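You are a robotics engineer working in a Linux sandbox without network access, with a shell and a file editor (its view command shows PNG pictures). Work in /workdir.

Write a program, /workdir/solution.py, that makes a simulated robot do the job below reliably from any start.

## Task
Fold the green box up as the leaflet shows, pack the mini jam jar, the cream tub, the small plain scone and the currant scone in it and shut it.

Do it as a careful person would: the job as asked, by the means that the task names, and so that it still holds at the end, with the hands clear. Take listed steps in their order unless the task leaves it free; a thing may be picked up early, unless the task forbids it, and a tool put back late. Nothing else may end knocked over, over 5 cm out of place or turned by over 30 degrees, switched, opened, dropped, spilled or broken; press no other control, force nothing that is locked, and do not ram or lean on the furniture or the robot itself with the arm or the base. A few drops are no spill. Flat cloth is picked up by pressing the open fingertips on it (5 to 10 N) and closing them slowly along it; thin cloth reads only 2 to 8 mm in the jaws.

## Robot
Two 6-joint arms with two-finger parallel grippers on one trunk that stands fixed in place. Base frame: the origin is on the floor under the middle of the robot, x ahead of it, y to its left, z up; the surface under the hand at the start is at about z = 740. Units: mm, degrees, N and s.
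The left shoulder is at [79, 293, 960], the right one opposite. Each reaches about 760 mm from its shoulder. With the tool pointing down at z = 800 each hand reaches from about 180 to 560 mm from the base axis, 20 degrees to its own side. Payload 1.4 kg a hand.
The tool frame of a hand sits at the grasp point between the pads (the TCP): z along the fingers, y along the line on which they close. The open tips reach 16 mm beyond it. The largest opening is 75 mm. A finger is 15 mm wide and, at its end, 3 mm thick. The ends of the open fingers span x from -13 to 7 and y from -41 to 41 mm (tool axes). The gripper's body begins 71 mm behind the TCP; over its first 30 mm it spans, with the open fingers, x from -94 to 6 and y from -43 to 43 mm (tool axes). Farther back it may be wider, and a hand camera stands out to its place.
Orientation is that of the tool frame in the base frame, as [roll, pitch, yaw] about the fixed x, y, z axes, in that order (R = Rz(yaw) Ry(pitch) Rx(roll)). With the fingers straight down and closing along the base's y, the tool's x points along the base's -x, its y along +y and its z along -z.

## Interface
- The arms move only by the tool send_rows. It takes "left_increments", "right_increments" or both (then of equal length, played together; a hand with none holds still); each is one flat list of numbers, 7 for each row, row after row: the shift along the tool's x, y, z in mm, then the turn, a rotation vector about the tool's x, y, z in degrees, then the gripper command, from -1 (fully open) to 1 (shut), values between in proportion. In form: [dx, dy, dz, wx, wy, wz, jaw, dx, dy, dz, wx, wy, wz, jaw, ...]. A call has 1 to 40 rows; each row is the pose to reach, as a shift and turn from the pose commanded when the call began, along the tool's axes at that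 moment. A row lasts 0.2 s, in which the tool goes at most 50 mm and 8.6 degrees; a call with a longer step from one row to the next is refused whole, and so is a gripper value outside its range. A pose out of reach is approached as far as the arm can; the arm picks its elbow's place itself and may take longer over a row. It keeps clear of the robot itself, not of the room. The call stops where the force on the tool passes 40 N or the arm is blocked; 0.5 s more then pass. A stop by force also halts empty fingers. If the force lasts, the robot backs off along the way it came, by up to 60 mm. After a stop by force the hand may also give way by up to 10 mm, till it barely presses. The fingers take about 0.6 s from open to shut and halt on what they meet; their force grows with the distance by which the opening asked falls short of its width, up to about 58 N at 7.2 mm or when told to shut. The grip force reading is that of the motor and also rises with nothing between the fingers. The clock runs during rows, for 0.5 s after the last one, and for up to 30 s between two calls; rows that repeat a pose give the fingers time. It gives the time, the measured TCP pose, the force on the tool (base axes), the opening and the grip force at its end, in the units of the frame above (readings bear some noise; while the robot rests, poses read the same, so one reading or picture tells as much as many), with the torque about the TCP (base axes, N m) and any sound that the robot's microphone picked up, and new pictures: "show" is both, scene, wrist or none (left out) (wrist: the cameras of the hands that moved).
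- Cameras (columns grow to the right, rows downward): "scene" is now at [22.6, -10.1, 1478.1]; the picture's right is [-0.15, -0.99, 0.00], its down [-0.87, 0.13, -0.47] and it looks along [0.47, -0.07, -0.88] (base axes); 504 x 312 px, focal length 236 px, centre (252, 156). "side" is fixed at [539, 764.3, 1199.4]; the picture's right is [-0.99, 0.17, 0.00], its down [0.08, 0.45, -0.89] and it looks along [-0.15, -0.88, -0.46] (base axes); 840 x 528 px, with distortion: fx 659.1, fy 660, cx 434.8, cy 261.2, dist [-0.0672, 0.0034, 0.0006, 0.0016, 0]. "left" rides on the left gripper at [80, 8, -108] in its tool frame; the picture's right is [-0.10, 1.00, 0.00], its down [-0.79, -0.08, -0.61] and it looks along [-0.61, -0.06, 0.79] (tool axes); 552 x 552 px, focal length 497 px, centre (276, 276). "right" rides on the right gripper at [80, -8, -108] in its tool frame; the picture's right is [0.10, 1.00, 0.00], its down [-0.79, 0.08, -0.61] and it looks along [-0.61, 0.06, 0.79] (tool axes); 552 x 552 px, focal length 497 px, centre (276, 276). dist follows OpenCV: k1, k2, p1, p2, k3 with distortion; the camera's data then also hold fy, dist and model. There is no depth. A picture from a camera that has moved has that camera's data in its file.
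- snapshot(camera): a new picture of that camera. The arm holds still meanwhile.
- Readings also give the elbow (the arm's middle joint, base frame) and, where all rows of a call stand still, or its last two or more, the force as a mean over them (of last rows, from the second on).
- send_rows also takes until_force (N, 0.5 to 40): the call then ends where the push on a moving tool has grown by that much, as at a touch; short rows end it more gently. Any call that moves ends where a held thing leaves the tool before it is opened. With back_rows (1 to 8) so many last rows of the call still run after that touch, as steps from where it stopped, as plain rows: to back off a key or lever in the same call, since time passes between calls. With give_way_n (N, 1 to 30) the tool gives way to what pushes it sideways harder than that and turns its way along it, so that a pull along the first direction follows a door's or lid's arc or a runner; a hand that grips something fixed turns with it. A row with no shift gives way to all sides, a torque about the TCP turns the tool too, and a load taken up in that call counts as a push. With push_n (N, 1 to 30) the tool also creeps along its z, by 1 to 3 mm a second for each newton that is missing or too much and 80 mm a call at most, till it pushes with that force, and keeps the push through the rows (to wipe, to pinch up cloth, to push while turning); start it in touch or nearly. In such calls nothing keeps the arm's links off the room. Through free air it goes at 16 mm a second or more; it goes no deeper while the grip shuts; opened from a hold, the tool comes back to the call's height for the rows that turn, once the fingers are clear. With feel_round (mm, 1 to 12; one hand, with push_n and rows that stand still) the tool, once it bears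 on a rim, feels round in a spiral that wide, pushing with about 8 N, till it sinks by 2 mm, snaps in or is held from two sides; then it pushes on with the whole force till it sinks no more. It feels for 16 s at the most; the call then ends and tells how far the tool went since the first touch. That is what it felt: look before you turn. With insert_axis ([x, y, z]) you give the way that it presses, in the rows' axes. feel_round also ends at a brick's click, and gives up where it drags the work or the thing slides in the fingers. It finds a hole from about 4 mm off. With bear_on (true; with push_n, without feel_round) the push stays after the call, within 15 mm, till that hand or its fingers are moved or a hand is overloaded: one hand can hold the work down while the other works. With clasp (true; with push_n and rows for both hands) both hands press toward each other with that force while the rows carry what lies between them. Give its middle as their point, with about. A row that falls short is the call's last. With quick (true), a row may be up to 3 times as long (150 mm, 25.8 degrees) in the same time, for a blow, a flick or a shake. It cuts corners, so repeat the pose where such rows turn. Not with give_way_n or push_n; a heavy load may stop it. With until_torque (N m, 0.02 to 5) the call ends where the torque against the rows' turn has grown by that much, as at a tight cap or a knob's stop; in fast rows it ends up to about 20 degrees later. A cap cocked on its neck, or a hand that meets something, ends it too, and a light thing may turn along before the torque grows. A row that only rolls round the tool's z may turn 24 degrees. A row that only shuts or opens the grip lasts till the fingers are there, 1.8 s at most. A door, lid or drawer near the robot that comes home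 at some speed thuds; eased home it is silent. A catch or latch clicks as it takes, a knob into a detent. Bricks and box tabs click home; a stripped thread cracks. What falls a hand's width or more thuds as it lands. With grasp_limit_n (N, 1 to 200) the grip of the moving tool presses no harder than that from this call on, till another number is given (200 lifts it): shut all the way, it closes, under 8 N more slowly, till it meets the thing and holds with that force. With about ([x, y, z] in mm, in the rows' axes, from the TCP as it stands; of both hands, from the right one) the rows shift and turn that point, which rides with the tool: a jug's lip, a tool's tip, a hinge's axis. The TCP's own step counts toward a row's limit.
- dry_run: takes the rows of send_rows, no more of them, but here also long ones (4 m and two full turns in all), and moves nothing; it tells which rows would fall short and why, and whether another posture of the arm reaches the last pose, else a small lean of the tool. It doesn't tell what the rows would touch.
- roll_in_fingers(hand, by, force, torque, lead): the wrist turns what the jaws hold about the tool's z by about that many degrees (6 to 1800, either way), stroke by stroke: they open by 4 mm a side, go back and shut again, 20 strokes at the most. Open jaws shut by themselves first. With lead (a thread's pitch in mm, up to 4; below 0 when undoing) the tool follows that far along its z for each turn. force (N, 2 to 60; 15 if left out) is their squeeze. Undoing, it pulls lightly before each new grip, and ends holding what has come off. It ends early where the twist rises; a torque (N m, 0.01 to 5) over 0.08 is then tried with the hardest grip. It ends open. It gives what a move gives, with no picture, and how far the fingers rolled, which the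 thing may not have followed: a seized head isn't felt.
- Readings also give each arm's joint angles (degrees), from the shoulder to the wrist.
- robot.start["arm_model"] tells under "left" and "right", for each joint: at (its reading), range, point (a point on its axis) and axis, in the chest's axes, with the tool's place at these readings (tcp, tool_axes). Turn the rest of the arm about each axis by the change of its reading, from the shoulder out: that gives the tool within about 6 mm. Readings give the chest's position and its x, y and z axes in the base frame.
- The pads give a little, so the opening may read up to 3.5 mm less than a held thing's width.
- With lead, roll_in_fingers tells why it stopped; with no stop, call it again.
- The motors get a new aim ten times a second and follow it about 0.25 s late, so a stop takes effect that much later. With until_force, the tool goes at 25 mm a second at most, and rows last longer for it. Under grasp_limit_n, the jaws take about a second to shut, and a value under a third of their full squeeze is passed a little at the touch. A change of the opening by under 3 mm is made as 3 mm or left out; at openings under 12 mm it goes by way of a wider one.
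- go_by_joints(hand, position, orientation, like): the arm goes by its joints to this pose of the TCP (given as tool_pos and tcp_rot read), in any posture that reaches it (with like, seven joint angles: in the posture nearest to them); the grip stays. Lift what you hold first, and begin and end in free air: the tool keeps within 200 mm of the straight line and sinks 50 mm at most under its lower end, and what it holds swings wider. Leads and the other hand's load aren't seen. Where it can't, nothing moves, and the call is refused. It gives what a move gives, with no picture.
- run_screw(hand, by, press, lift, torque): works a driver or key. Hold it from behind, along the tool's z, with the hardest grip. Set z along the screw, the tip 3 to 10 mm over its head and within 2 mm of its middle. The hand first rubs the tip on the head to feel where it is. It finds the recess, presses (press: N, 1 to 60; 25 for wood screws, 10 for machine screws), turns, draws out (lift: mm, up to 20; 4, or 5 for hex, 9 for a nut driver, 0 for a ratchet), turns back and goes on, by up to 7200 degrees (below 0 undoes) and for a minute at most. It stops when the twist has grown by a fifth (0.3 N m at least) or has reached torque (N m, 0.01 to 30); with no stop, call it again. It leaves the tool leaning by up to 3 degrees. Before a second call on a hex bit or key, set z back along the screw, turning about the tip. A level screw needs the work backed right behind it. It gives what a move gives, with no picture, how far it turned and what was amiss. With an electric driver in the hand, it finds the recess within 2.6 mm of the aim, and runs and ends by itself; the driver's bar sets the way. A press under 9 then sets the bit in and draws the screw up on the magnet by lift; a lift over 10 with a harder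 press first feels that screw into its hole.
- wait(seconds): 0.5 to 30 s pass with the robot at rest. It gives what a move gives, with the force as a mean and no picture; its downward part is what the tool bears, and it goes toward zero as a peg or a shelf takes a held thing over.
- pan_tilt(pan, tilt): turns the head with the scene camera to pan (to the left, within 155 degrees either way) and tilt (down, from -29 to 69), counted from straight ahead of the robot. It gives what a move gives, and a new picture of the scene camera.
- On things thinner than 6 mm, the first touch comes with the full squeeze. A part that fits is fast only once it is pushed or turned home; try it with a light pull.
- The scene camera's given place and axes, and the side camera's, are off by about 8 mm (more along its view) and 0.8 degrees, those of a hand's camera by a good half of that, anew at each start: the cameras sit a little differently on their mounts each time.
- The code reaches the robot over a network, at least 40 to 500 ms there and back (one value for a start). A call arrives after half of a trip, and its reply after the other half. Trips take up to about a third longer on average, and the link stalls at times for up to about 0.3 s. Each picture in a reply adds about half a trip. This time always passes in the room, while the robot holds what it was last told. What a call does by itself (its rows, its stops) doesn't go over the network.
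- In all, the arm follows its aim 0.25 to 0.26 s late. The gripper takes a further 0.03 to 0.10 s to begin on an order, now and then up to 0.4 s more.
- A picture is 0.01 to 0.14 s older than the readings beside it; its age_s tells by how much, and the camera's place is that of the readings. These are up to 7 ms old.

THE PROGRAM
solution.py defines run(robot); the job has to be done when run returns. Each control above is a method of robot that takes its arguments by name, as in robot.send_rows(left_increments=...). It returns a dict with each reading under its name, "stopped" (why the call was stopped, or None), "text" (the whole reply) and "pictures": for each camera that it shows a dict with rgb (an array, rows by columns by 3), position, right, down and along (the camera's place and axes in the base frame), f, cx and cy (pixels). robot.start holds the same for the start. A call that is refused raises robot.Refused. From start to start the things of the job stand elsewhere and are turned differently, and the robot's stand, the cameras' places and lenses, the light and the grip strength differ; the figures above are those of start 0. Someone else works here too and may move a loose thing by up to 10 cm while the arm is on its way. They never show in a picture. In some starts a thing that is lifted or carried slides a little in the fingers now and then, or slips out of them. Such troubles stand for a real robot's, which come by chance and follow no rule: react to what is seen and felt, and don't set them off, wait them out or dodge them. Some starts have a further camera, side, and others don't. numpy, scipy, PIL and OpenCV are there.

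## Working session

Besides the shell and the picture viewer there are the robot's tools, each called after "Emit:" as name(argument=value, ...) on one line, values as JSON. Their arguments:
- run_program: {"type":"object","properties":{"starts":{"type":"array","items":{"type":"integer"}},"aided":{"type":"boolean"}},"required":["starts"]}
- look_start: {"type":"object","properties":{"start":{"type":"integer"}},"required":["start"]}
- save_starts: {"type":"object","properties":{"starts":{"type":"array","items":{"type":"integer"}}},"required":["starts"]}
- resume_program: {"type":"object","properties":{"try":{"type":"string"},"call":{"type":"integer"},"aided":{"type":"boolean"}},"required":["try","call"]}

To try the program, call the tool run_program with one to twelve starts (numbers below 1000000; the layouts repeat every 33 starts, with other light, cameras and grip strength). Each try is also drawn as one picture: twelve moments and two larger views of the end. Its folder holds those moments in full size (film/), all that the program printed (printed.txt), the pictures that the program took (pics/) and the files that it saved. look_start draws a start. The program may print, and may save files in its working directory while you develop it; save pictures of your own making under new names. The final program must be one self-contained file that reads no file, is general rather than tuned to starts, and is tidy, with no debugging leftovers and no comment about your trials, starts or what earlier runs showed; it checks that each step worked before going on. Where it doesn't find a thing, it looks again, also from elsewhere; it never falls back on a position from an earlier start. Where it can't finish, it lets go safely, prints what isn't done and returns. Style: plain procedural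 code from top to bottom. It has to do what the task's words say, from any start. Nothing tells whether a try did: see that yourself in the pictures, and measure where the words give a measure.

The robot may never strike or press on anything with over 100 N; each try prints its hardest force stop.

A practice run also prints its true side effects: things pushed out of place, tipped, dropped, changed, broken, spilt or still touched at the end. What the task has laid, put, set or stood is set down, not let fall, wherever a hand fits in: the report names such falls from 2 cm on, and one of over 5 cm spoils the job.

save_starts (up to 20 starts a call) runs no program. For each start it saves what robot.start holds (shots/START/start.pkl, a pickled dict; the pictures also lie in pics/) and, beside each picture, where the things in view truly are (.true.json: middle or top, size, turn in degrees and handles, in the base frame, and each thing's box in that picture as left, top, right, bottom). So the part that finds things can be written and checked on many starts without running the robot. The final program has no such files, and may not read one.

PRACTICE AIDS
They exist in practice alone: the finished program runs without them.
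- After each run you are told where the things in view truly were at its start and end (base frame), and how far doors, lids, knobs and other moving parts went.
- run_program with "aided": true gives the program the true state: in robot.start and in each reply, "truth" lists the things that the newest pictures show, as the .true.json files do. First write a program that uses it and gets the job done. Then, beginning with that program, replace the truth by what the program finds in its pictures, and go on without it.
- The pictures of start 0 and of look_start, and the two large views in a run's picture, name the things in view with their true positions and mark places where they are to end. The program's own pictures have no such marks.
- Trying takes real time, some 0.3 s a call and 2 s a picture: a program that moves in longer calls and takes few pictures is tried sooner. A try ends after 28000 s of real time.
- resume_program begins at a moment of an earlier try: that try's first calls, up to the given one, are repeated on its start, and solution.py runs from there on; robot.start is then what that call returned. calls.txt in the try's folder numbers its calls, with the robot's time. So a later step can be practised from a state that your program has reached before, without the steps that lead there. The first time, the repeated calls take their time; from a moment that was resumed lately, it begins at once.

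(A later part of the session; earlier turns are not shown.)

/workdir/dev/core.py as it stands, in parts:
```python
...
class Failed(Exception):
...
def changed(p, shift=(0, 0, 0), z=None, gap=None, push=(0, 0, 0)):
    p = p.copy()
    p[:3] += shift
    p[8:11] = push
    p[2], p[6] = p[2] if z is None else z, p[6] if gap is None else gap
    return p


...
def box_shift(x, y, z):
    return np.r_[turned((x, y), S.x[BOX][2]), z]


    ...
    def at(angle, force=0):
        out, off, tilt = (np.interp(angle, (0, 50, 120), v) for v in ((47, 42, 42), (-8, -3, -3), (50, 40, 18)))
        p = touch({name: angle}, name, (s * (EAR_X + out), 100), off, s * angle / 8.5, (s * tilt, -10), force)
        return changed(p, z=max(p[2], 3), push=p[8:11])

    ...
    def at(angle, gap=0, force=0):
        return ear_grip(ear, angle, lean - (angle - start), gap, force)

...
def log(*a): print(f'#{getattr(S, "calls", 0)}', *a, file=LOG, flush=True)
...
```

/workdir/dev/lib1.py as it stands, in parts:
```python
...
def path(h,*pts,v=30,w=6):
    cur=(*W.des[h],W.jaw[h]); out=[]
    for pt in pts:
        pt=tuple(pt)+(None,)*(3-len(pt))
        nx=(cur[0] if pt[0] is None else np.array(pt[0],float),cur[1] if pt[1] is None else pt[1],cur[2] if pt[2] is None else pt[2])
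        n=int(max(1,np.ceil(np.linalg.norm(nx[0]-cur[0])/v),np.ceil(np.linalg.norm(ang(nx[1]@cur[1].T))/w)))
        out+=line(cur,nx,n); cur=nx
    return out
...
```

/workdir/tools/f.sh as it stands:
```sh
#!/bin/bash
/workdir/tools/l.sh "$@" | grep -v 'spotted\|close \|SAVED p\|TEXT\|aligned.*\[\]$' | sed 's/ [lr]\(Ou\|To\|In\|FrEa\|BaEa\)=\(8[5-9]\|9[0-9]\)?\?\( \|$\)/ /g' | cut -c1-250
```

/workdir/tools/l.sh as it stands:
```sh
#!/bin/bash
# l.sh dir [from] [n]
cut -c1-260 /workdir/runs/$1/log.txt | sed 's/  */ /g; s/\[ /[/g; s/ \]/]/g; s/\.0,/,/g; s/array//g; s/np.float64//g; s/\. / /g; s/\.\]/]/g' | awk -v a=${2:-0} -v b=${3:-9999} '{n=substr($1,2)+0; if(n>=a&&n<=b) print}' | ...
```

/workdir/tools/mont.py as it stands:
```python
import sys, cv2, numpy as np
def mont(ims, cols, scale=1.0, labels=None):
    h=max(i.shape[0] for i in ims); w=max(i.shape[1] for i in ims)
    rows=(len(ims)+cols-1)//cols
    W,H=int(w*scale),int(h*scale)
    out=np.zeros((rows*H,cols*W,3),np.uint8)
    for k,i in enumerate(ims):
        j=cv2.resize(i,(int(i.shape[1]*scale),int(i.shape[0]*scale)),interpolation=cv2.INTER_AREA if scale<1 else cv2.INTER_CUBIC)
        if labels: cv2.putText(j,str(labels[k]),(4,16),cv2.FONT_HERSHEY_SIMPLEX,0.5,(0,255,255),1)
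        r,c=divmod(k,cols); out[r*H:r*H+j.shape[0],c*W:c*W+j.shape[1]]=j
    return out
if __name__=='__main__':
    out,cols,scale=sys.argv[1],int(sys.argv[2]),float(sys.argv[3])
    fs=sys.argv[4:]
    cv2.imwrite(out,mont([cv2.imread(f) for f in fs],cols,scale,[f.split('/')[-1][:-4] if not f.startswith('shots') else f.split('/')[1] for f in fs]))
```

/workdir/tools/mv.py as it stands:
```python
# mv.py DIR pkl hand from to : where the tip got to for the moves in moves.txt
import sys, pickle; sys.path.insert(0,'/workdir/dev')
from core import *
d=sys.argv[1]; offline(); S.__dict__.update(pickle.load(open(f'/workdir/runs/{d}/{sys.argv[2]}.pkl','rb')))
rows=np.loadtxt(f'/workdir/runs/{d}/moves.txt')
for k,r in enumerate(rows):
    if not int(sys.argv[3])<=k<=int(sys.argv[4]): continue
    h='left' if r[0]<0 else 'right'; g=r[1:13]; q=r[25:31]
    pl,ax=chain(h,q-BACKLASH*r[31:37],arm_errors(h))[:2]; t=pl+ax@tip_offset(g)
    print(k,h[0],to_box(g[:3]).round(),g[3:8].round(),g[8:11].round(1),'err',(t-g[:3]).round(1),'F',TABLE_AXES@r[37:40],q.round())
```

```bash
cd /workdir && grep -n 'note_move' -A12 dev/devtools.py | head -30; ls runs/099_start413/*.pkl; python3 tools/mv.py 099_start413 fold_front_wall 100 175 | cut -c1-200 | grep -n ' l \[-1[5-9]\| l \[-2' ; grep -n 'stopped' runs/099_start413/calls.txt | cut -c1-300
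```

```text
62:def note_move(plans):
63-    if LOG is None: return
64-    with open('moves.txt', 'a') as f:
65-        for h in plans:
66-            a = S.arm[h]; c = solve_joints(h, *a.command, a.joints)[0]
67-            print(SIDE[h], *np.r_[a.goal, a.joints, c, read_joints(h), a.way, S.reply[h + '_force']].round(3), file=f)
68-from scipy.spatial import ConvexHull
69-def _hull(v): return ConvexHull(np.array(v, float)).equations
70-def _box(x, y, z): return _hull([(a, b, c) for a in x for b in y for c in z])
71-_FINGER = {'tip': _hull([(x, y, z) for z, xs, t in ((16, (-4, 7.5), 2.5), (-8, (-26, 7.5), 6.5)) for x in xs for y in (0, t)]),
72-           'finger': _hull([(x, y, z) for z, xs, t in ((-8, (-26, 7.5), 6.5), (-29, (-45, 7.5), 15)) for x in xs for y in (0, t)]),
73-           'root': _hull([(x, y, z) for z, xs, t in ((-29, (-45, 7.5), 15), (-50, (-93, 7.5), 23), (-66, (-93, 7.5), 23)) for x in xs for y in (0, t)])}
74-_BODY = {'plate': _box((-94, 7), (-43, 43), (-80, -66)), 'motor': _box((-70, -12), (-29, 29), (-200, -80)), 'strut': _box((-12, 75), (-12, 12), (-120, -104)), 'camera': _box((70, 104), (-24, 24), (-127, -88))}
runs/099_start413/cal.pkl
runs/099_start413/entered.pkl
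runs/099_start413/fold_first_ear.pkl
runs/099_start413/fold_front_wall.pkl
runs/099_start413/fold_left.pkl
runs/099_start413/fold_right.pkl
runs/099_start413/folded.pkl
runs/099_start413/laid_out.pkl
runs/099_start413/lock_sides.pkl
runs/099_start413/one.pkl
runs/099_start413/packed.pkl
runs/099_start413/packed1.pkl
runs/099_start413/packed2.pkl
runs/099_start413/packed3.pkl
runs/099_start413/packed4.pkl
runs/099_start413/shut.pkl
runs/099_start413/start_back_wall.pkl
runs/099_start413/tuck.pkl
runs/099_start413/up.pkl
runs/099_start413/wings.pkl
8:107 l [-27.  19.  73.] [ -4. -20.   8.   0.   0.] [0. 0. 0.] err [ 1.2 -1.2 -2. ] F [ 1.1 -0.6 -1.6] [17. 49. 75. 59. 68. 14.]
19:118 l [-28.  19.  22.] [ -4. -20.   8.   0.   0.] [0. 0. 0.] err [1.4 0.3 1. ] F [ 0.5 -0.6  1.5] [17. 53. 79. 50. 68. 14.]
20:119 l [-28.  19.   3.] [ -4. -20.   8.   0.   0.] [0. 0. 0.] err [ 1.4 -0.1  9.2] F [-0.2 -0.3  5. ] [17. 54. 79. 48. 68. 14.]
21:120 l [-28.  19.   3.] [ -4. -20.   8.   0.   0.] [  0.   -3.5 -22. ] err [-0.7 -2.4 -1.5] F [ 0.5  2.3 24.5] [17. 55. 80. 47. 69. 14.]
37:136 l [-28.  19. 123.] [ -4. -20.   8.   0.   0.] [0. 0. 0.] err [ 0.4 -0.3 -1.2] F [ 0.2  0.8 -1.4] [16. 45. 70. 68. 67. 14.]
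38:137 l [-205.  -34.  150.] [-75.  -6.  -0.  75.   0.] [0. 0. 0.] err [-0.8  0.4  0. ] F [0.2 4.7 0.2] [  6.  12. 107.  59.  84. -67.]
47:146 l [-200.  -44.  150.] [-75.  -6.  -0.  75.   0.] [0. 0. 0.] err [-1.9 -0.5 -0.8] F [ 0.1  2.8 -0.1] [  7.  11. 110.  59.  84. -66.]
48:147 l [-171.   91.   33.] [  0. -50. -10.   0.   0.] [0. 0. 0.] err [-1.  -2.9 -1.6] F [ 1.4 -2.3  2. ] [-12.  59.  77.  47.  39. -11.]
53:152 l [-200.  -45.  150.] [-75.  -6.  -0.  75.   0.] [0. 0. 0.] err [-1.  -1.3 -2.5] F [-0.8  2.8  0.5] [  8.  10. 111.  58.  85. -65.]
60:159 l [-199.  -40.  150.] [-76.  -6.   0.  75.   0.] [0. 0. 0.] err [-0.3 -1.2 -1.5] F [ 0.3  2.8 -0.5] [  7.  11. 109.  59.  83. -67.]
67:166 l [-199.  -40.  150.] [-76.  -6.   0.  75.   0.] [0. 0. 0.] err [-1.1 -0.6 -1.1] F [0.4 3.5 0.3] [  8.  11. 109.  59.  84. -67.]
74:173 l [-199.  -40.  150.] [-76.  -6.   0.  75.   0.] [0. 0. 0.] err [ 0.1 -0.5  0.1] F [1.8 3.6 0.1] [  8.  11. 108.  60.  83. -67.]
```

```bash
cd /workdir && tools/f.sh 099_start417 158 182 | cut -c1-220; for d in runs/09[56]_start379 runs/09[56]_start389; do [ -d $d ] && grep -B4 -A3 'STOP fold_front' $d/log.txt | grep -v EXTRA | cut -c1-120; done
```

```text
#158 floor l tip [-29.2 16.5 1.8] err [-1.2 -3.5 -1.2] F [-0.5 1.9 23.4] gap 0.0 
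#159 CMP [-2 403 -0.6] d[-6 -6.9 0.4] Fl=0/4 Fr=22/15 Ba=16 
#159 r tip [36.4 -110.1 11] err [0.3 -2.9 -3.9] F [-2.2 -2.1 -5.5] gap 72.4 
#160 sweep 41 lag 9.0 force 2.5 [38 -108.2 21.7]
#161 sweep 46 lag 2.5 force 4.1 [38 -99.1 30]
#162 sweep 57 lag -3.6 force 5.0 [37.6 -85.5 41.1]
#163 sweep 74 lag -3.5 force 5.3 [37.6 -72.7 46.4]
#164 sweep 91 lag -0.7 force 5.6 [37.5 -61.7 48.8]
#165 sweep 105 lag -2.8 force 6.2 [37.4 -48.2 47.4]
#166 sweep 122 lag -2.7 force 6.4 [37.5 -35.8 42.1]
#167 sweep 138 lag 0.8 force 6.4 [37.7 -28.1 35.6]
#168 EXTRA {'stopped in row 2 (left hand)': 'the force on the tool passed its limit at 40 N (the readings are from after the stop); the commanded pose is now the measured one'}
#168 STOP fold_front_wall/sweep stopped in row 2 (left hand): the force on the tool passed its limit at 40 N (the readings are from after the stop); the commanded pose is now the measured one []
#170 sweep 150 lag 1.6 force 7.4 [36.4 -20.8 29.4]
#171 sweep 161 lag 6.7 force 8.8 [36 -18.9 25.5]
#172 sweep 165 lag 5.3 force 11 [35.6 -17.1 21]
#180 aligned [0 9.8 0.5] [('floor', 16, 18), ('front', 86, 84), ('left front ear', -36, -33)]
#180 CMP [-2.4 409.9 0.5] d[-4.4 -6.7 0.5] Fl=17 Fr=86? Ba=17? lFrEa=-32 rFrEa=-34 
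#180 stays 84.55044908547266
#180 SAVED fold_front_wall
#146 sweep 106 lag -3.7 force 6.0 [ 36.  -46.6  47.5]
#147 sweep 124 lag -2.3 force 6.1 [ 36.5 -34.4  41.9]
#148 sweep 139 lag 1.2 force 6.1 [ 36.6 -27.1  35.3]
#149 STOP fold_front_wall/sweep stopped in row 2 (left hand): the force on the tool passed its limit at 40 N (the readin
#151 sweep 151 lag 1.7 force 7.5 [ 35.7 -20.2  28.9]
#152 sweep 162 lag 5.6 force 9.4 [ 36.  -17.3  24.2]
#153 sweep 165 lag 1.8 force 11 [ 35.7 -14.8  18.1]
#175 sweep 101 lag -2.7 force 6.5 [ 37.9 -51.7  46.7]
#176 sweep 118 lag -3.0 force 6.8 [ 38.1 -39.1  42. ]
#177 sweep 134 lag -0.8 force 6.8 [ 38.3 -30.3  35.1]
#178 STOP fold_front_wall/sweep stopped in row 2 (left hand): the force on the tool passed its limit at 40 N (the readin
#180 sweep 148 lag 1.7 force 7.1 [ 37.6 -23.4  29.4]
#181 sweep 159 lag 5.6 force 8.7 [ 37.5 -21.   25. ]
#182 sweep 165 lag 2.7 force 11 [ 37.8 -18.   18. ]
```

```bash
cd /workdir && python3 - <<'E'
import sys; sys.path.insert(0,'tools'); from sub import sub
sub('g','''changed(at(0), box_shift(s * 15, 0, 0)), at(0), step=14)''','''changed(at(0), box_shift(s * 15, 0, 0)), at(0), step=9)''')
E
ls runs/097_start999/pics | grep png | tr '\n' ' '; ls shots/77/pics shots/387/pics 2>/dev/null; ls -d runs/*start387 runs/*start77; cat src/d_see.py
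```

```text
000_left.png 000_right.png 000_scene.png 000_side.png 003_scene.png 004_scene.png 006_left.png 009_left.png 011_left.png 014_left.png 017_left.png 019_scene.png 023_right.png 025_right.png 028_right.png 030_right.png 034_right.png 036_scene.png 037_scene.png 038_scene.png 039_scene.png 040_scene.png shots/77/pics:
000_left.json
000_left.png
000_left.true.json
000_right.json
000_right.png
000_right.true.json
000_scene.json
000_scene.png
000_scene.true.json
000_side.json
000_side.png
000_side.true.json
runs/096_start387
# ---------------------------------------------------------------- seeing the box

def given_camera(picture):
    view = Rotation.from_matrix(np.array([picture[k] for k in ("right", "down", "along")]).T)
    return TABLE_AXES @ (np.array(picture["position"]) - TABLE_ORIGIN), TABLE_AXES @ view.as_matrix()


def project(shot, points):
    local = (points - shot.eye) @ shot.view
    return local[..., :2] / np.maximum(local[..., 2:], 1) * shot.f + shot.centre


def rays(shot, pixels):
    flat = (np.asarray(pixels, float) - shot.centre) / shot.f
    return np.concatenate([flat, np.ones_like(flat[..., :1])], -1) @ shot.view.T


def sample(image, pixels, outside=0.0):
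    return ndimage.map_coordinates(image, [pixels[..., 1] - 0.5, pixels[..., 0] - 0.5], np.float32,
                                   order=1, cval=outside)


def aim_camera(shot):
    """Set a picture's camera by the estimate, and how its place and turn depend on the estimate."""
    slope = np.zeros((6, SIZE))
    if shot.camera == "scene":
        shot.eye, shot.view = shot.given[0] + S.x[HEAD][:3], turn(S.x[HEAD][3:]) @ shot.given[1]
        slope[:, HEAD] = np.eye(6)
    else:
        errors, (offset, view) = arm_errors(shot.camera), S.arm[shot.camera].mount
        place, axes, points, joint_axes, frames = chain(shot.camera, shot.joints, errors)
        shot.eye, shot.view = place + axes @ (offset + errors[26:29]), axes @ turn(errors[29:]) @ view
        turns = np.r_[joint_axes, [X, Y]]
        shifts = np.radians(np.cross(turns, shot.eye - np.r_[points, points[:1], points[:1]]))
        own = slope[:, ARM[shot.camera]:ARM[shot.camera] + 32]
        own[:, [0, 1, 2, 3, 4, 5, 24, 25]] = np.c_[shifts, turns].T
        own[:3, 6:24] = np.hstack([np.eye(3), *frames[:5]])
        own[:3, 26:29] = own[3:, 29:] = axes
    shot.slope = slope


def cover(shot, mask, spheres):
    depths = (spheres[:, :3] - shot.eye) @ shot.view[:, 2]
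    for centre, radius, depth in zip(project(shot, spheres[:, :3]), spheres[:, 3], depths):
        if depth > radius and abs(centre).max() < 3000:
            stretch = np.sqrt(1 + np.sum(((centre - shot.centre) / shot.f) ** 2))
            cv2.circle(mask, np.int32(centre).tolist(), int(radius * shot.f / depth * stretch), 1, -1)


def robot_mask(shot):
    """Where the robot's own parts hide the table in a picture."""
    mask = np.zeros(shot.rgb.shape[:2], np.uint8)
    for hand in HANDS:
        gap = S.reply[hand + "_finger_gap"]
        if hand != shot.camera:
            cover(shot, mask, body_spheres(hand, link_angles(hand), gap) + (0, 0, 0, 6))
            continue
        place, axes = true_pose(hand)
        parts = [[(8, y, z) for y in (-47, 47) for z in (-64, -80)] + [(-94, -47, -64), (-94, 47, -64)]]
        for s in (-1, 1):
            parts.append([(x, s * (gap / 2 + y), z) for x, thick, z in
                          ((8, 3, 16), (-5, 3, 16), (8, 25, -50), (8, 25, -66), (-94, 25, -50))
                          for y in (0, thick)])
        for part in parts:
            hull = cv2.convexHull(np.int32(project(shot, place + np.array(part) @ axes.T)))
            cv2.fillConvexPoly(mask, hull, 1)
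            cv2.polylines(mask, [hull], True, 1, 14 if S.arm[hand].mounted else 50)
    return mask


def steady_picture(camera):
    """A picture taken once the arm has stopped swinging, which takes longer when it is stretched out."""
    if camera != "scene" and read_joints(camera)[2] < 65:
        call("wait", seconds=1.2)
    for _ in range(6):
        picture = call("snapshot", camera=camera)["pictures"][camera]
        if camera == "scene":
            break
        place, axes = read_pose(camera)
        if np.linalg.norm(place + axes @ S.arm[camera].mount[0] - given_camera(picture)[0]) < 1.8:
            break
        log("unsteady", np.linalg.norm(place + axes @ S.arm[camera].mount[0] - given_camera(picture)[0]))  #DEV
        call("wait", seconds=0.8)
    return picture


def add_colours(shot):
    shot.smooth = cv2.GaussianBlur(shot.rgb.astype(np.float32), (0, 0), 0.7) + 4
    red, green, blue = shot.smooth.transpose(2, 0, 1)
    shot.green = np.log(green / np.maximum(red, 0.9 * blue))
    shot.contrast = (green - red) / cv2.GaussianBlur(green, (0, 0), 8)


def take(camera, picture=None):
    """A new picture with its camera, its greenness and what hides parts of it."""
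    picture = picture or steady_picture(camera)
    shot = SimpleNamespace(camera=camera, rgb=np.asarray(picture["rgb"]), f=picture["f"],
                           centre=np.array([picture["cx"], picture["cy"]]), given=given_camera(picture),
                           joints=None if camera == "scene" else link_angles(camera))
    aim_camera(shot)
    add_colours(shot)
    shot.hidden = robot_mask(shot)
    return shot


def cast(eye, directions, frames):
    """How many lengths of each direction it is from the eye to each panel's nearer face."""
    rotations, shifts = frames
    starts = np.einsum("ki,kij->kj", eye - shifts, rotations)[:, None]
    ways = directions @ rotations
    reach = (np.sign(starts[..., 2]) * CARD / 2 - starts[..., 2]) / (ways[..., 2] + 1e-9)
    hit = panel_at(starts + ways * reach[..., None]) == np.arange(len(NAMES))[:, None]
    return np.where(hit & (reach > 0), reach, np.inf)


def visible_edges(shot, frames):
    """The edge points that should show as a border of green: panels, points, pixels, normals."""
    rotations, shifts = frames[0][EDGE_PANEL], frames[1][EDGE_PANEL]
    middle = np.einsum("nij,nj->ni", rotations, EDGE_POINT) + shifts
    outward = np.einsum("nij,nj->ni", rotations, EDGE_NORMAL)
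    face = rotations[:, :, 2] * np.sign(np.sum((shot.eye - middle) * rotations[:, :, 2], 1))[:, None]
    points = middle + face * CARD / 2
    pixels = project(shot, points)
    along = project(shot, points + np.cross(face, outward)) - pixels
    normals = along[:, ::-1] * (1, -1) / (np.linalg.norm(along, axis=1)[:, None] + 1e-9)
    spread = np.sum((project(shot, points + outward) - pixels) * normals, 1)
    normals *= np.sign(spread)[:, None]
    cut_width = np.sum((project(shot, points - face * CARD) - pixels) * normals, 1)
    depth = (points - shot.eye) @ shot.view[:, 2]
    keep = (depth > 30) & (abs(spread) * depth > 0.15 * shot.f) & (sample(shot.hidden, pixels, 1) == 0)
    keep = np.flatnonzero(keep)
    open_view = cast(shot.eye, rays(shot, pixels[keep]), frames).min(0) > depth[keep] - 5
    beyond = cast(shot.eye, rays(shot, pixels[keep] + 1.5 * normals[keep]), frames).min(0)
    keep = keep[open_view & (np.isinf(beyond) | (EDGE_CUT[keep] & (cut_width[keep] > 2.5)))]
    return EDGE_PANEL[keep], points[keep], pixels[keep], normals[keep]


def edge_slopes(shot, x, frames, panels, points, pixels, normals):
    """How far each edge point moves along its normal with the camera, the box and each crease."""
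    depth = (points - shot.eye) @ shot.view[:, 2]
    pull = np.c_[normals, -np.sum(normals * (pixels - shot.centre), 1) / shot.f]
    pull = (pull * (shot.f / depth)[:, None]) @ shot.view.T
    columns = [-pull, -np.radians(np.cross(points - shot.eye, pull)), pull[:, :2],
               np.radians(np.cross(points - (*x[BOX][:2], 0), pull))[:, 2:]]
    for k, name in enumerate(NAMES):
        _, point, axis, _ = PANELS[name]
        arm = points - (frames[0][k] @ (*point, 0) + frames[1][k])
        columns.append(np.radians(np.cross(arm, pull) @ (frames[0][k] @ axis)) * CARRIED[name][panels])
    return np.column_stack(columns)


def find_borders(shot, pixels, normals, ranges):
    """How far along its normal from each pixel green ends; nan where it does not within range."""
    steps = np.arange(-int(ranges.max()) - 5, int(ranges.max()) + 6)
    line = pixels[:, None] + normals[:, None] * steps[:, None]
    green, contrast = sample(shot.green, line, np.nan), sample(shot.contrast, line, np.nan)
    inside = 2 if shot.camera == "scene" else 3
    fits = (green[:, 5 - inside:-5 - inside] > 0.13) & (np.minimum(green[:, 7:-3], green[:, 9:-1]) < 0.11)
    fits &= (sample(shot.hidden, line, 1)[:, 5:-5] == 0) & (abs(steps[5:-5]) <= ranges[:, None])
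    drop = np.nan_to_num(contrast[:, 4:-6] - contrast[:, 6:-4])
    best = (drop * fits * (1 - 0.4 * abs(steps[5:-5]) / ranges[:, None])).argmax(1)
    best, rows = np.clip(best, 1, drop.shape[1] - 2), np.arange(len(pixels))
    before, peak, after = (drop[rows, best + k] for k in (-1, 0, 1))
    fine = np.clip((before - after) / np.minimum(2 * (before - 2 * peak + after), -1e-6), -0.5, 0.5)
    return np.where(fits[rows, best] & (peak > 0.04), steps[5:-5][best] + fine, np.nan)


def fit_box(shot, least=0.55):
    """Correct the whole estimate by the box's edges in a picture. Returns for each panel how many
    of its edge points were met and how many should show, or None where the picture does not fit."""
    link = np.r_[shot.slope, np.eye(SIZE)[BOX.start:]]
    jitter = np.zeros(len(link))
    jitter[:6] = [0.2] * 3 + [0.03] * 3 if shot.camera == "scene" else [0.6] * 3 + [0.15] * 3
    prior = link @ S.cov @ link.T + np.diag(jitter ** 2)
    eye, view, change, unit = shot.eye, shot.view, np.zeros(len(link)), np.eye(len(link))
    for share in (2.5, 2, 1.5, 1, 0.7, 0.45, 0.3, 0.15, 0.07, 0, 0):
        x = np.r_[S.x[:BOX.start], S.x[BOX.start:] + change[6:]]
        shot.eye, shot.view = eye + change[:3], turn(change[3:6]) @ view
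        frames = panel_frames(x)
        panels, points, pixels, normals = visible_edges(shot, frames)
        if len(panels) < 15:
            break
        slopes = edge_slopes(shot, x, frames, panels, points, pixels, normals)
        ranges = np.minimum(share * np.sqrt(np.sum(slopes @ prior * slopes, 1)), 40 * share) + 4
        offsets = find_borders(shot, pixels, normals, ranges)
        found = np.isfinite(offsets)
        slopes, ranges, target = slopes[found], ranges[found], offsets[found] + slopes[found] @ change
        for _ in range(4):
            miss = target - slopes @ change
            weights = 1 / (1 + (4 * miss / ranges) ** 2) / (ranges / 2.5) ** 2
            information = slopes.T @ (slopes * weights[:, None])
            pull = np.linalg.solve(unit + information @ prior, slopes.T @ (weights * target))
            change = prior @ pull
    met = abs(offsets) < 2.5 if len(panels) >= 15 else np.zeros(0, bool)
    show_fit(shot, pixels, met, change, prior)  #DEV
    if met.sum() < max(15, least * len(met)):
        aim_camera(shot)
        return None
    gain = S.cov @ link.T
    S.x = S.x + gain @ pull
    S.cov = S.cov - gain @ np.linalg.solve(unit + information @ prior, information) @ gain.T
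    S.cov = (S.cov + S.cov.T) / 2
    return {name: (met[panels == k].sum(), (panels == k).sum()) for k, name in enumerate(NAMES)}


def find_fingertip(shot, column, row):
    """The pixel of the fingertip that is to be near a pixel, told by the finger's own hue; or None."""
    hue = np.log(shot.smooth[..., ::2] / shot.smooth[..., 1:2])
    root = column + (50 if column > shot.centre[0] else -50)
    own = np.median(hue[row + 120:row + 150, root - 15:root + 15], (0, 1))
    unlike = np.linalg.norm(hue[row - 50:row + 90, column - 60:column + 60] - own, axis=2)
    labels = ndimage.label(ndimage.binary_opening(unlike < np.median(unlike[:60]) / 2, np.ones((4, 4))))[0]
    finger = labels == np.bincount(labels[-1], minlength=2)[1:].argmax() + 1
    rows, columns = np.nonzero(finger)
    if len(rows) < 600 or not 5 < rows.min() < 100 or not 8 < finger[rows.min() + 8].sum() < 22:
        return None
    return column - 59.5 + columns[rows < rows.min() + 4].mean(), row - 50.3 + rows.min()


def fit_fingertips(shot):
    """Find where a hand's camera sits from its open fingertips, once two pictures agree on them."""
    arm, half = S.arm[shot.camera], S.reply[shot.camera + "_finger_gap"] / 2 + 1.2
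    corners = np.array([(7.5, -half, 16), (7.5, half, 16)])

    def seen(errors):
        local = (corners - arm.mount[0] - errors[:3]) @ turn(errors[3:]) @ arm.mount[1]
        return local[:, :2] / local[:, 2:] * shot.f + shot.centre

    found = [find_fingertip(shot, *pixel) for pixel in seen(np.zeros(6)).astype(int)]
    if not all(found):
        return
    agreeing = [other for other in arm.sightings if abs(other - found).max() < 1.6]
    arm.sightings.append(np.array(found))
    if not agreeing:
        return
    found, index = (agreeing[0] + found) / 2, np.arange(26, 32) + ARM[shot.camera]
    for _ in range(2):
        slope = np.array([(seen(S.x[index] + e) - seen(S.x[index])).ravel() for e in np.eye(6)]).T
        gain = S.cov[:, index] @ slope.T
        gain = gain @ np.linalg.inv(slope @ gain[index] + 1.5 * np.eye(4))
        S.x = S.x + gain @ (found - seen(S.x[index])).ravel()
        S.cov = S.cov - gain @ slope @ S.cov[index]
    log("fingertips", shot.camera, np.ravel(found), (found - seen(S.x[index])).ravel(), S.x[index])  #DEV
    arm.mounted = True
    aim_camera(shot)
    shot.hidden = robot_mask(shot)ls: cannot access 'runs/*start77': No such file or directory
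```

```bash
cd /workdir && rm -f view/a.png; python3 - <<'E'
import cv2,numpy as np
d='runs/097_start999/pics/'
a=cv2.resize(cv2.imread(d+'004_scene.png'),None,fx=2,fy=2,interpolation=cv2.INTER_CUBIC)
b=cv2.imread(d+'011_left.png'); b=np.vstack([b,np.zeros((72,552,3),np.uint8)])
cv2.imwrite('view/a.png',np.hstack([a,b]))
E
```

```text
(no output)
```

View /workdir/view/a.png

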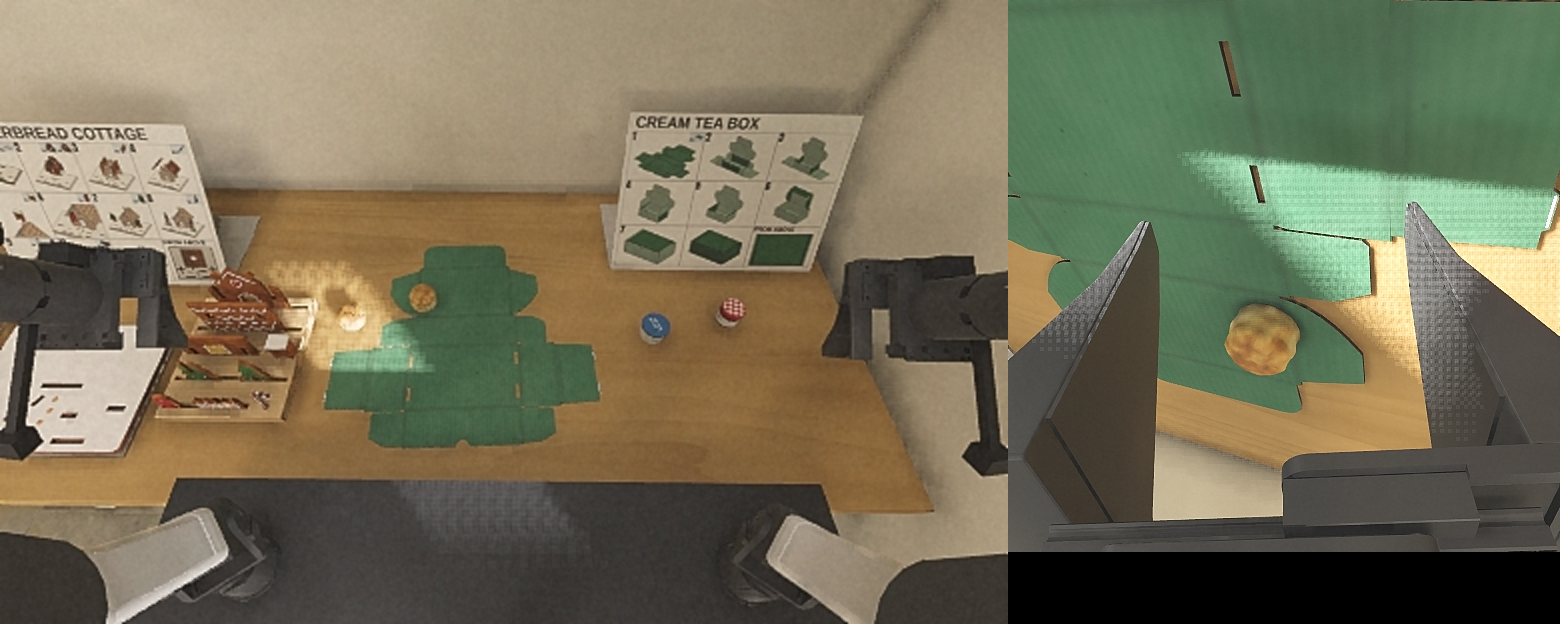

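```bash
cd /workdir && rm -f view/a.png; python3 - <<'E'
import cv2,numpy as np
d='runs/097_start999/pics/'
ims=[cv2.imread(d+n+'.png') for n in ('000_left','006_left','009_left','014_left','017_left')]
s=cv2.imread(d+'004_scene.png'); ims.append(cv2.resize(s[125:194,140:209],(552,552),interpolation=cv2.INTER_NEAREST))
cv2.imwrite('view/a.png',cv2.resize(np.vstack([np.hstack(ims[:3]),np.hstack(ims[3:])]),None,fx=.8,fy=.8,interpolation=cv2.INTER_AREA))
for y in range(148,170,2): print(y,' '.join('%3d,%3d,%3d'%tuple(s[y,x][::-1]) for x in range(166,188,3)))
E
```

```text
148 162,123, 72 156,117, 69 151,113, 63 203,164,107 218,180,118 220,182,120 207,167,106 188,149, 92
150 159,120, 70 152,113, 64 152,112, 62 171,132, 80 206,166,105 214,178,115 209,175,112 202,165,105
152 156,118, 67 152,113, 63 158,114, 57 149,108, 62 192,150, 91 221,188,126 207,167,107 201,163,102
154 174,133, 80 147,104, 55 221,176,107 219,172,107 240,201,138 226,195,136 221,185,126 208,171,112
156 194,153, 97 156,107, 48 157,107, 45 178,128, 65 244,205,140 254,228,177 232,200,143 221,186,126
158 210,171,112 203,162, 94 237,199,141 241,200,142 239,204,149 242,216,174 217,181,125 222,190,132
160 220,185,125 211,177,117 254,232,194 235,206,159 255,238,205 255,242,215 219,188,129 235,205,150
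162 215,180,119 210,180,124 229,208,171 240,222,195 255,241,221 255,240,207 223,190,131 234,203,145
164 221,187,124 229,196,137 235,211,168 255,244,215 255,240,210 217,188,134 228,195,138 228,199,140
166 221,190,126 227,195,134 211,180,121 218,186,132 223,193,135 218,184,124 229,201,142 227,198,141
168 228,194,133 219,184,124 223,189,128 225,193,131 220,188,127 230,198,140 228,197,140 227,197,142
```

View /workdir/view/a.png

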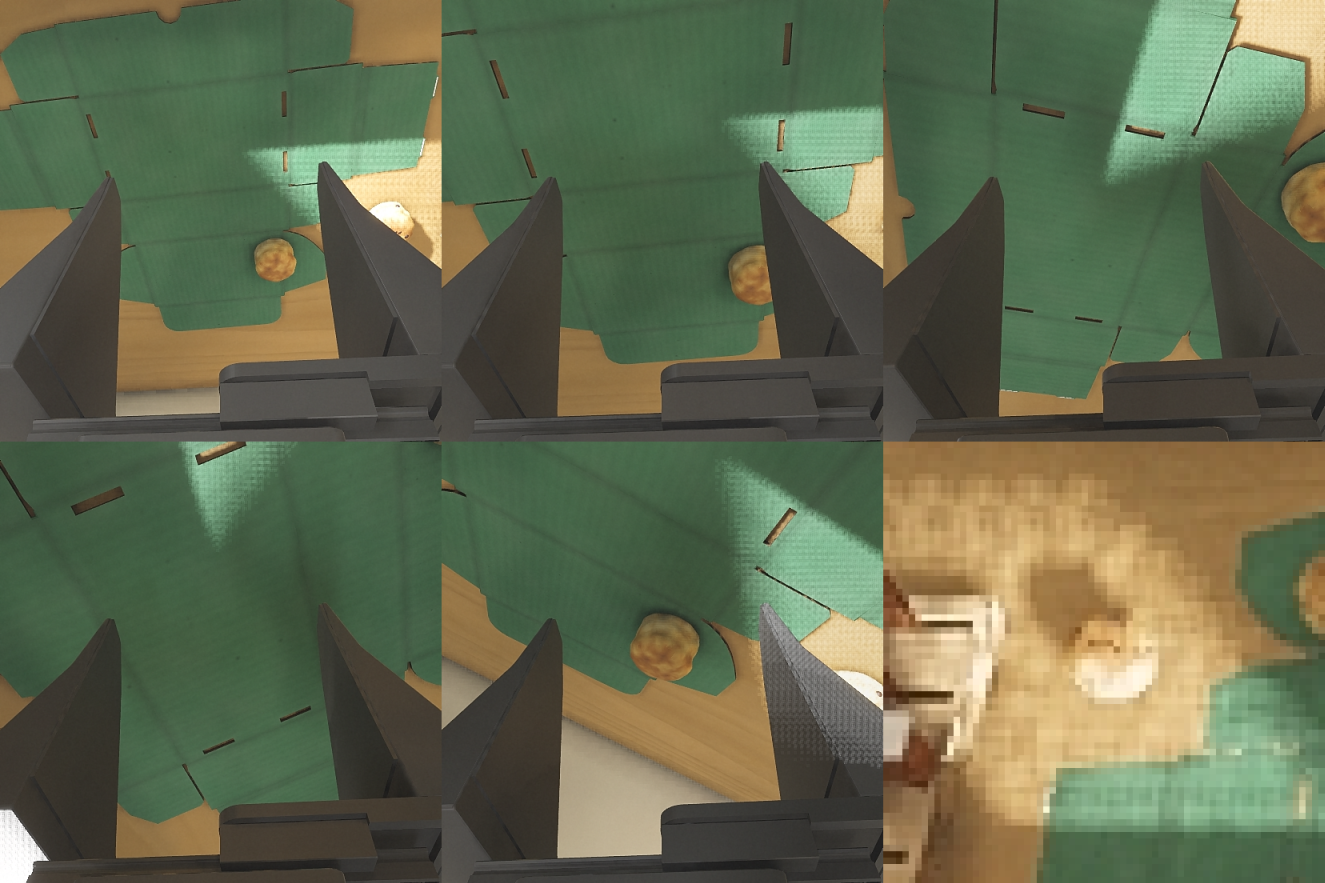

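```bash
cd /workdir && cat > tools/events.py <<'E'
import sys,glob,re,numpy as np
for pat in sys.argv[1:]:
  for f in sorted(glob.glob(f'/workdir/runs/{pat}_*/log.txt')):
    out=[]
    for l in open(f):
        n=l.split()[0] if l.split() else ''
        if ' aligned ' in l:
            v=np.array(re.search(r'\[([^\]]*)\]',l)[1].split(),float)
            if np.hypot(*v[:2])>22 or abs(v[2])>7: out.append(f'{n} box{v.round().tolist()}')
        if ' close ' in l:
            m=re.search(r'close (.*?) \[(?:array\(\[([^\]]*)\]\))?',l)
            if not m[2]: out.append(f'{n} gone {m[1]}')
            elif np.linalg.norm(np.array(m[2].split(','),float))>14: out.append(f'{n} off {m[1]} {m[2]}')
        if ' STOP ' in l: out.append(f'{n} STOP {l.split()[2]} '+('slip' if 'left the tool' in l else 'force' if '40 N' in l else 'blocked' if 'blocked' in l else 'short'))
        if 'FAILED' in l: out.append(l.strip()[:120])
        if ' filled ' in l and float(l.split()[-1])<.8: out.append(l.strip()[:18])
    print(f.split('/')[-2],'; '.join(out))
E
python3 tools/events.py 093 094 095 096 099 | cut -c1-330
```

```text
093_start330 #192 STOP fold_front_wall/sweep force; #203 box[-25.0, 26.0, 8.0]; #209 box[-8.0, 26.0, -8.0]; #233 STOP fold_front_wall/press_floor force; #234 STOP fold_front_wall/press_floor force; #235 STOP fold_front_wall/press_floor force; #236 STOP fold_front_wall/press_floor force; #247 STOP fold_front_wall/let_go force; #2
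093_start334 #174 box[-20.0, -14.0, -6.0]; #180 box[-4.0, 22.0, 3.0]; #263 FAILED <run_path>.Failed: the front wall does not stay up ['run:2092', 'fold_box:1766', 'fold_front_wall:1634']
093_start335 
093_start336 #330 off jar  -8.1, -12.1
093_start338 
093_start340 #172 STOP fold_front_wall/sweep force; #361 STOP pack_next/pick slip
093_start342 #216 STOP fold_left/raise_side force; #358 off first scone  3.3, 14.5; #376 off second scone  6.4, 13.1; #444 STOP enter_tuck/steer slip; #541 STOP close_lid/press_lid blocked; #555 box[7.0, -26.0, -9.0]; #558 STOP lift_lid/travel short
093_start343 
093_start348 #222 FAILED <run_path>.Failed: the front wall does not stay up ['run:2092', 'fold_box:1766', 'fold_front_wall:1634']
093_start349 #325 gone jar
093_start350 
093_start351 
094_start348 
095_start330 
096_start377 
096_start378 #319 gone jar; #325 gone jar; #331 gone jar; #337 gone jar
096_start379 #149 STOP fold_front_wall/sweep force; #324 gone jar
096_start380 
096_start387 #330 gone jar
096_start388 
096_start389 #178 STOP fold_front_wall/sweep force; #317 off jar  -7.7, -11.8
096_start390 
096_start391 
096_start393 #53 gone first scone
096_start394 
096_start395 #78 gone jar
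099_start396 #255 box[9.0, -21.0, 0.0]
099_start400 #329 gone jar; #335 gone jar; #341 gone jar; #347 gone jar; #353 off jar -10.1, -13.8
099_start408 #320 STOP pack_next/pick slip
099_start413 #209 STOP <genexpr>/fold_back_ear force
099_start417 #168 STOP fold_front_wall/sweep force
099_start425 #84 FAILED <run_path>.Failed: the first scone could not be picked up ['run:2140', 'get_ready:1363', 'bring_blank:1345', 
```

```bash
cd /workdir && cat dev/data.py dev/t_find.py; ls shots | wc -l; ls -d runs/*/ | wc -l; du -sh runs
```

```text
import json,glob,pickle,os,types,sys
sys.path.insert(0,'/workdir/dev')
from core import *
STARTS=sorted(map(int,os.listdir('/workdir/shots')))
def load(k,cam=None):
    st=pickle.load(open(f'/workdir/shots/{k}/start.pkl','rb')); set_up(types.SimpleNamespace(start=st)); T={}
    for f in glob.glob(f'/workdir/shots/{k}/pics/*{cam or ""}.true.json'):
        d=json.load(open(f)); d=d if isinstance(d,list) else d['things']
        for t in d: t['xy']=np.array([-t['centre'][1],t['centre'][0]]) if 'centre' in t else None; T[t['name']]=t
    return st,T
def grid(ims,cols,out='/workdir/view/a.png'):
    ims=list(ims)
    while len(ims)%cols: ims.append(0*ims[0])
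    cv2.imwrite(out,np.vstack([np.hstack(ims[i:i+cols]) for i in range(0,len(ims),cols)]))
from data import *
import time
SHOW[0]=False; ims=[]; R={k:[] for k in KINDS}; W={k:[] for k in KINDS}
for k in STARTS:
    st,T=load(k); sh=take('scene',st['pictures']['scene']); t0=time.time()
    sc,b=find_blank(sh); tb=T['green box']; e=np.r_[b[:2]-tb['xy'],wrap(b[2]-tb['yaw']-90)]
    if sc<.5 or abs(e[:2]).max()>30 or abs(e[2])>4: print(k,'blank',round(sc,2),e)
    S.x[BOX]=b; S.things={}
    for kind in KINDS:
        s=thing_scores(sh,kind,TABLE); tr=[t['xy'] for n,t in T.items() if kind in n]
        for p in tr:
            d=np.linalg.norm(TABLE-p,axis=2); px=project(sh,np.array([[*(p+o),30] for o in ((0,0),(25,0),(-25,0),(0,25),(0,-25))]))
            if sample(sh.hidden,px,1).max()==0: R[kind].append((round(s[d<30].max(),2),k))
            s[d<45]=0; S.things[len(S.things)]=p
        i=np.unravel_index(s.argmax(),s.shape); W[kind].append((round(s.max(),2),k,*TABLE[i]))
    map_room(sh)
    if k<33:
        px=project(sh,np.dstack([TABLE,0*TABLE[...,0]])).astype(np.float32); im=cv2.remap(sh.rgb[...,::-1].copy(),px[...,0],px[...,1],1)
        im[S.floor_room==0]//=2; im[S.air_room==0,2]=200; im=im[::-1].copy(); cv2.putText(im,str(k),(5,15),0,.5,(0,255,255)); ims.append(cv2.resize(im,None,fx=.8,fy=.8))
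for kind in KINDS: print(kind,len(R[kind]),'\n true',[(float(a),b) for a,b in sorted(R[kind])[:6]],'\n false',[tuple(map(float,w)) for w in sorted(W[kind])[-5:]])
print(time.time()-t0); grid(ims,6)
95
145
4.4G	runs
```

```bash
cd /workdir && awk '$1>="#323" && $1<="#358"' runs/099_start400/log.txt | grep -v EXTRA | cut -c1-200; awk '$1>="#313" && $1<="#345"' runs/096_start378/log.txt | grep 'close\|grasp' | cut -c1-200; ls runs/099_start400/pics | grep png | tail -90 | head -50 | tr '\n' ' '
```

```text
#33 spotted {'jar': array([236., 375.]), 'tub': array([244., 464.]), 'first scone': array([-377.,  448.]), 'second scone': array([-344.,  605.])} []
#33 site {'sides': array([  0., 388.,   0.]), 'left ears': array([-50., 388.,   0.]), 'first ear': array([-60., 390.,   0.]), 'front wall': array([-75., 395.,   0.])}
#33 SAVED cal
#34 CMP  [-61.3 447.2  11. ] d[-2.3  2.2  0. ]
#35 spotted {'jar': array([236., 375.]), 'tub': array([244., 465.]), 'first scone': array([-376.,  448.]), 'second scone': array([-344.,  605.])} []
#35 grasp jar 1.6 right 11 22
#324 aligned [2.2 3.8 0.5] []
#324 CMP  [ -7.  385.7  -0.6] d[-3.   1.7  0.4] Fr=88? Ba=90? lOu=90? lTo=90? lIn=90? lFrEa=90? lBaEa=90? rOu=89? rTo=90? rIn=90? rFrEa=90? rBaEa=90?
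#325 spotted {'jar': array([415., 373.]), 'tub': array([419., 481.]), 'first scone': array([-422.,  445.]), 'second scone': array([-424.,  576.])} []
#325 grasp jar 3.1 right -20 44
#327 close jar [array([3. , 3.6])] [array([417.6, 376.7])]
#329 close jar [] []
#331 spotted {'jar': array([389., 309.])} []
#331 grasp jar 3.8 right -40 44
#333 close jar [array([3.1, 3.2])] [array([392.4, 312.2])]
#335 close jar [] []
#337 spotted {'jar': array([389., 309.])} []
#337 grasp jar 3.8 right -40 44
#339 close jar [array([3.9, 4.4])] [array([393.1, 313.4])]
#341 close jar [] []
#343 spotted {'jar': array([389., 309.])} []
#343 grasp jar 3.8 right -40 44
#345 close jar [array([3.8, 3.4])] [array([393. , 312.4])]
#347 close jar [] []
#349 spotted {'jar': array([389., 309.])} []
#349 grasp jar 3.8 right -40 44
#351 close jar [array([3.2, 3.3])] [array([392.5, 312.3])]
#353 close jar [array([-10.1, -13.8])] [array([382.4, 298.5])]
#355 closed jar r tip [403.9 -67.7  11.6] err [ 0.4 -2.6 -0.4] F [-0.1  0.7  1.8] gap 42.1 
#315 grasp jar 3.4 right -17 44
#317 close jar [array([2.2, 3. ])] [array([417.4, 435.4])]
#319 close jar [] []
#321 grasp jar 3.4 right -17 44
#323 close jar [array([2.4, 3.9])] [array([417.6, 436.2])]
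#325 close jar [] []
#327 grasp jar 3.4 right -17 44
#329 close jar [array([2.1, 3.3])] [array([417.3, 435.5])]
#331 close jar [] []
#333 grasp jar 3.4 right -17 44
#335 close jar [array([2.2, 3.3])] [array([417.4, 435.5])]
#337 close jar [] []
#339 grasp jar 3.4 right -17 44
#341 close jar [array([2.3, 2.9])] [array([417.5, 435.2])]
#343 close jar [array([1.3, 9.8])] [array([418.8, 445. ])]
#345 closed jar r tip [422.1  51.5  11.2] err [-1.2 -2.4 -0.8] F [ 0.4 -0.7  1.1] gap 42.3 
141_left.png 143_left.png 146_scene.png 149_right.png 151_right.png 154_right.png 156_right.png 158_right.png 161_scene.png 162_scene.png 167_scene.png 168_right.png 175_scene.png 176_right.png 183_scene.png 184_right.png 195_scene.png 196_right.png 202_scene.png 220_scene.png 221_right.png 226_scene.png 227_left.png 232_scene.png 233_left.png 239_scene.png 240_left.png 248_scene.png 249_left.png 257_scene.png 258_left.png 266_scene.png 267_left.png 270_scene.png 271_left.png 279_scene.png 280_left.png 283_scene.png 284_right.png 289_scene.png 290_right.png 295_scene.png 296_right.png 304_scene.png 305_right.png 313_scene.png 314_left.png 332_scene.png 333_right.png 355_scene.png 
```

```bash
cd /workdir && ls runs/099_start400/pics | grep png | tail -42 | head -24 | tr '\n' ' '; echo;  ls runs/096_start378/pics | grep png | tail -42 | head -24 | tr '\n' ' '
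```

```text
333_right.png 355_scene.png 356_right.png 358_scene.png 359_scene.png 361_right.png 363_right.png 365_scene.png 367_right.png 369_right.png 371_scene.png 373_right.png 375_right.png 377_scene.png 379_right.png 381_right.png 383_scene.png 385_right.png 387_right.png 400_scene.png 401_scene.png 404_left.png 406_left.png 419_scene.png 
323_right.png 345_scene.png 346_right.png 348_scene.png 349_scene.png 351_right.png 353_right.png 355_scene.png 357_right.png 359_right.png 361_scene.png 363_right.png 365_right.png 367_scene.png 369_right.png 371_right.png 373_scene.png 375_right.png 377_right.png 390_scene.png 391_scene.png 394_right.png 396_right.png 409_scene.png 
```

```bash
cd /workdir && rm -f view/a.png; python3 tools/mont.py view/a.png 3 0.8 runs/099_start400/pics/{367,369,387}_right.png runs/096_start378/pics/{351,353,377}_right.png
```

```text
(no output)
```

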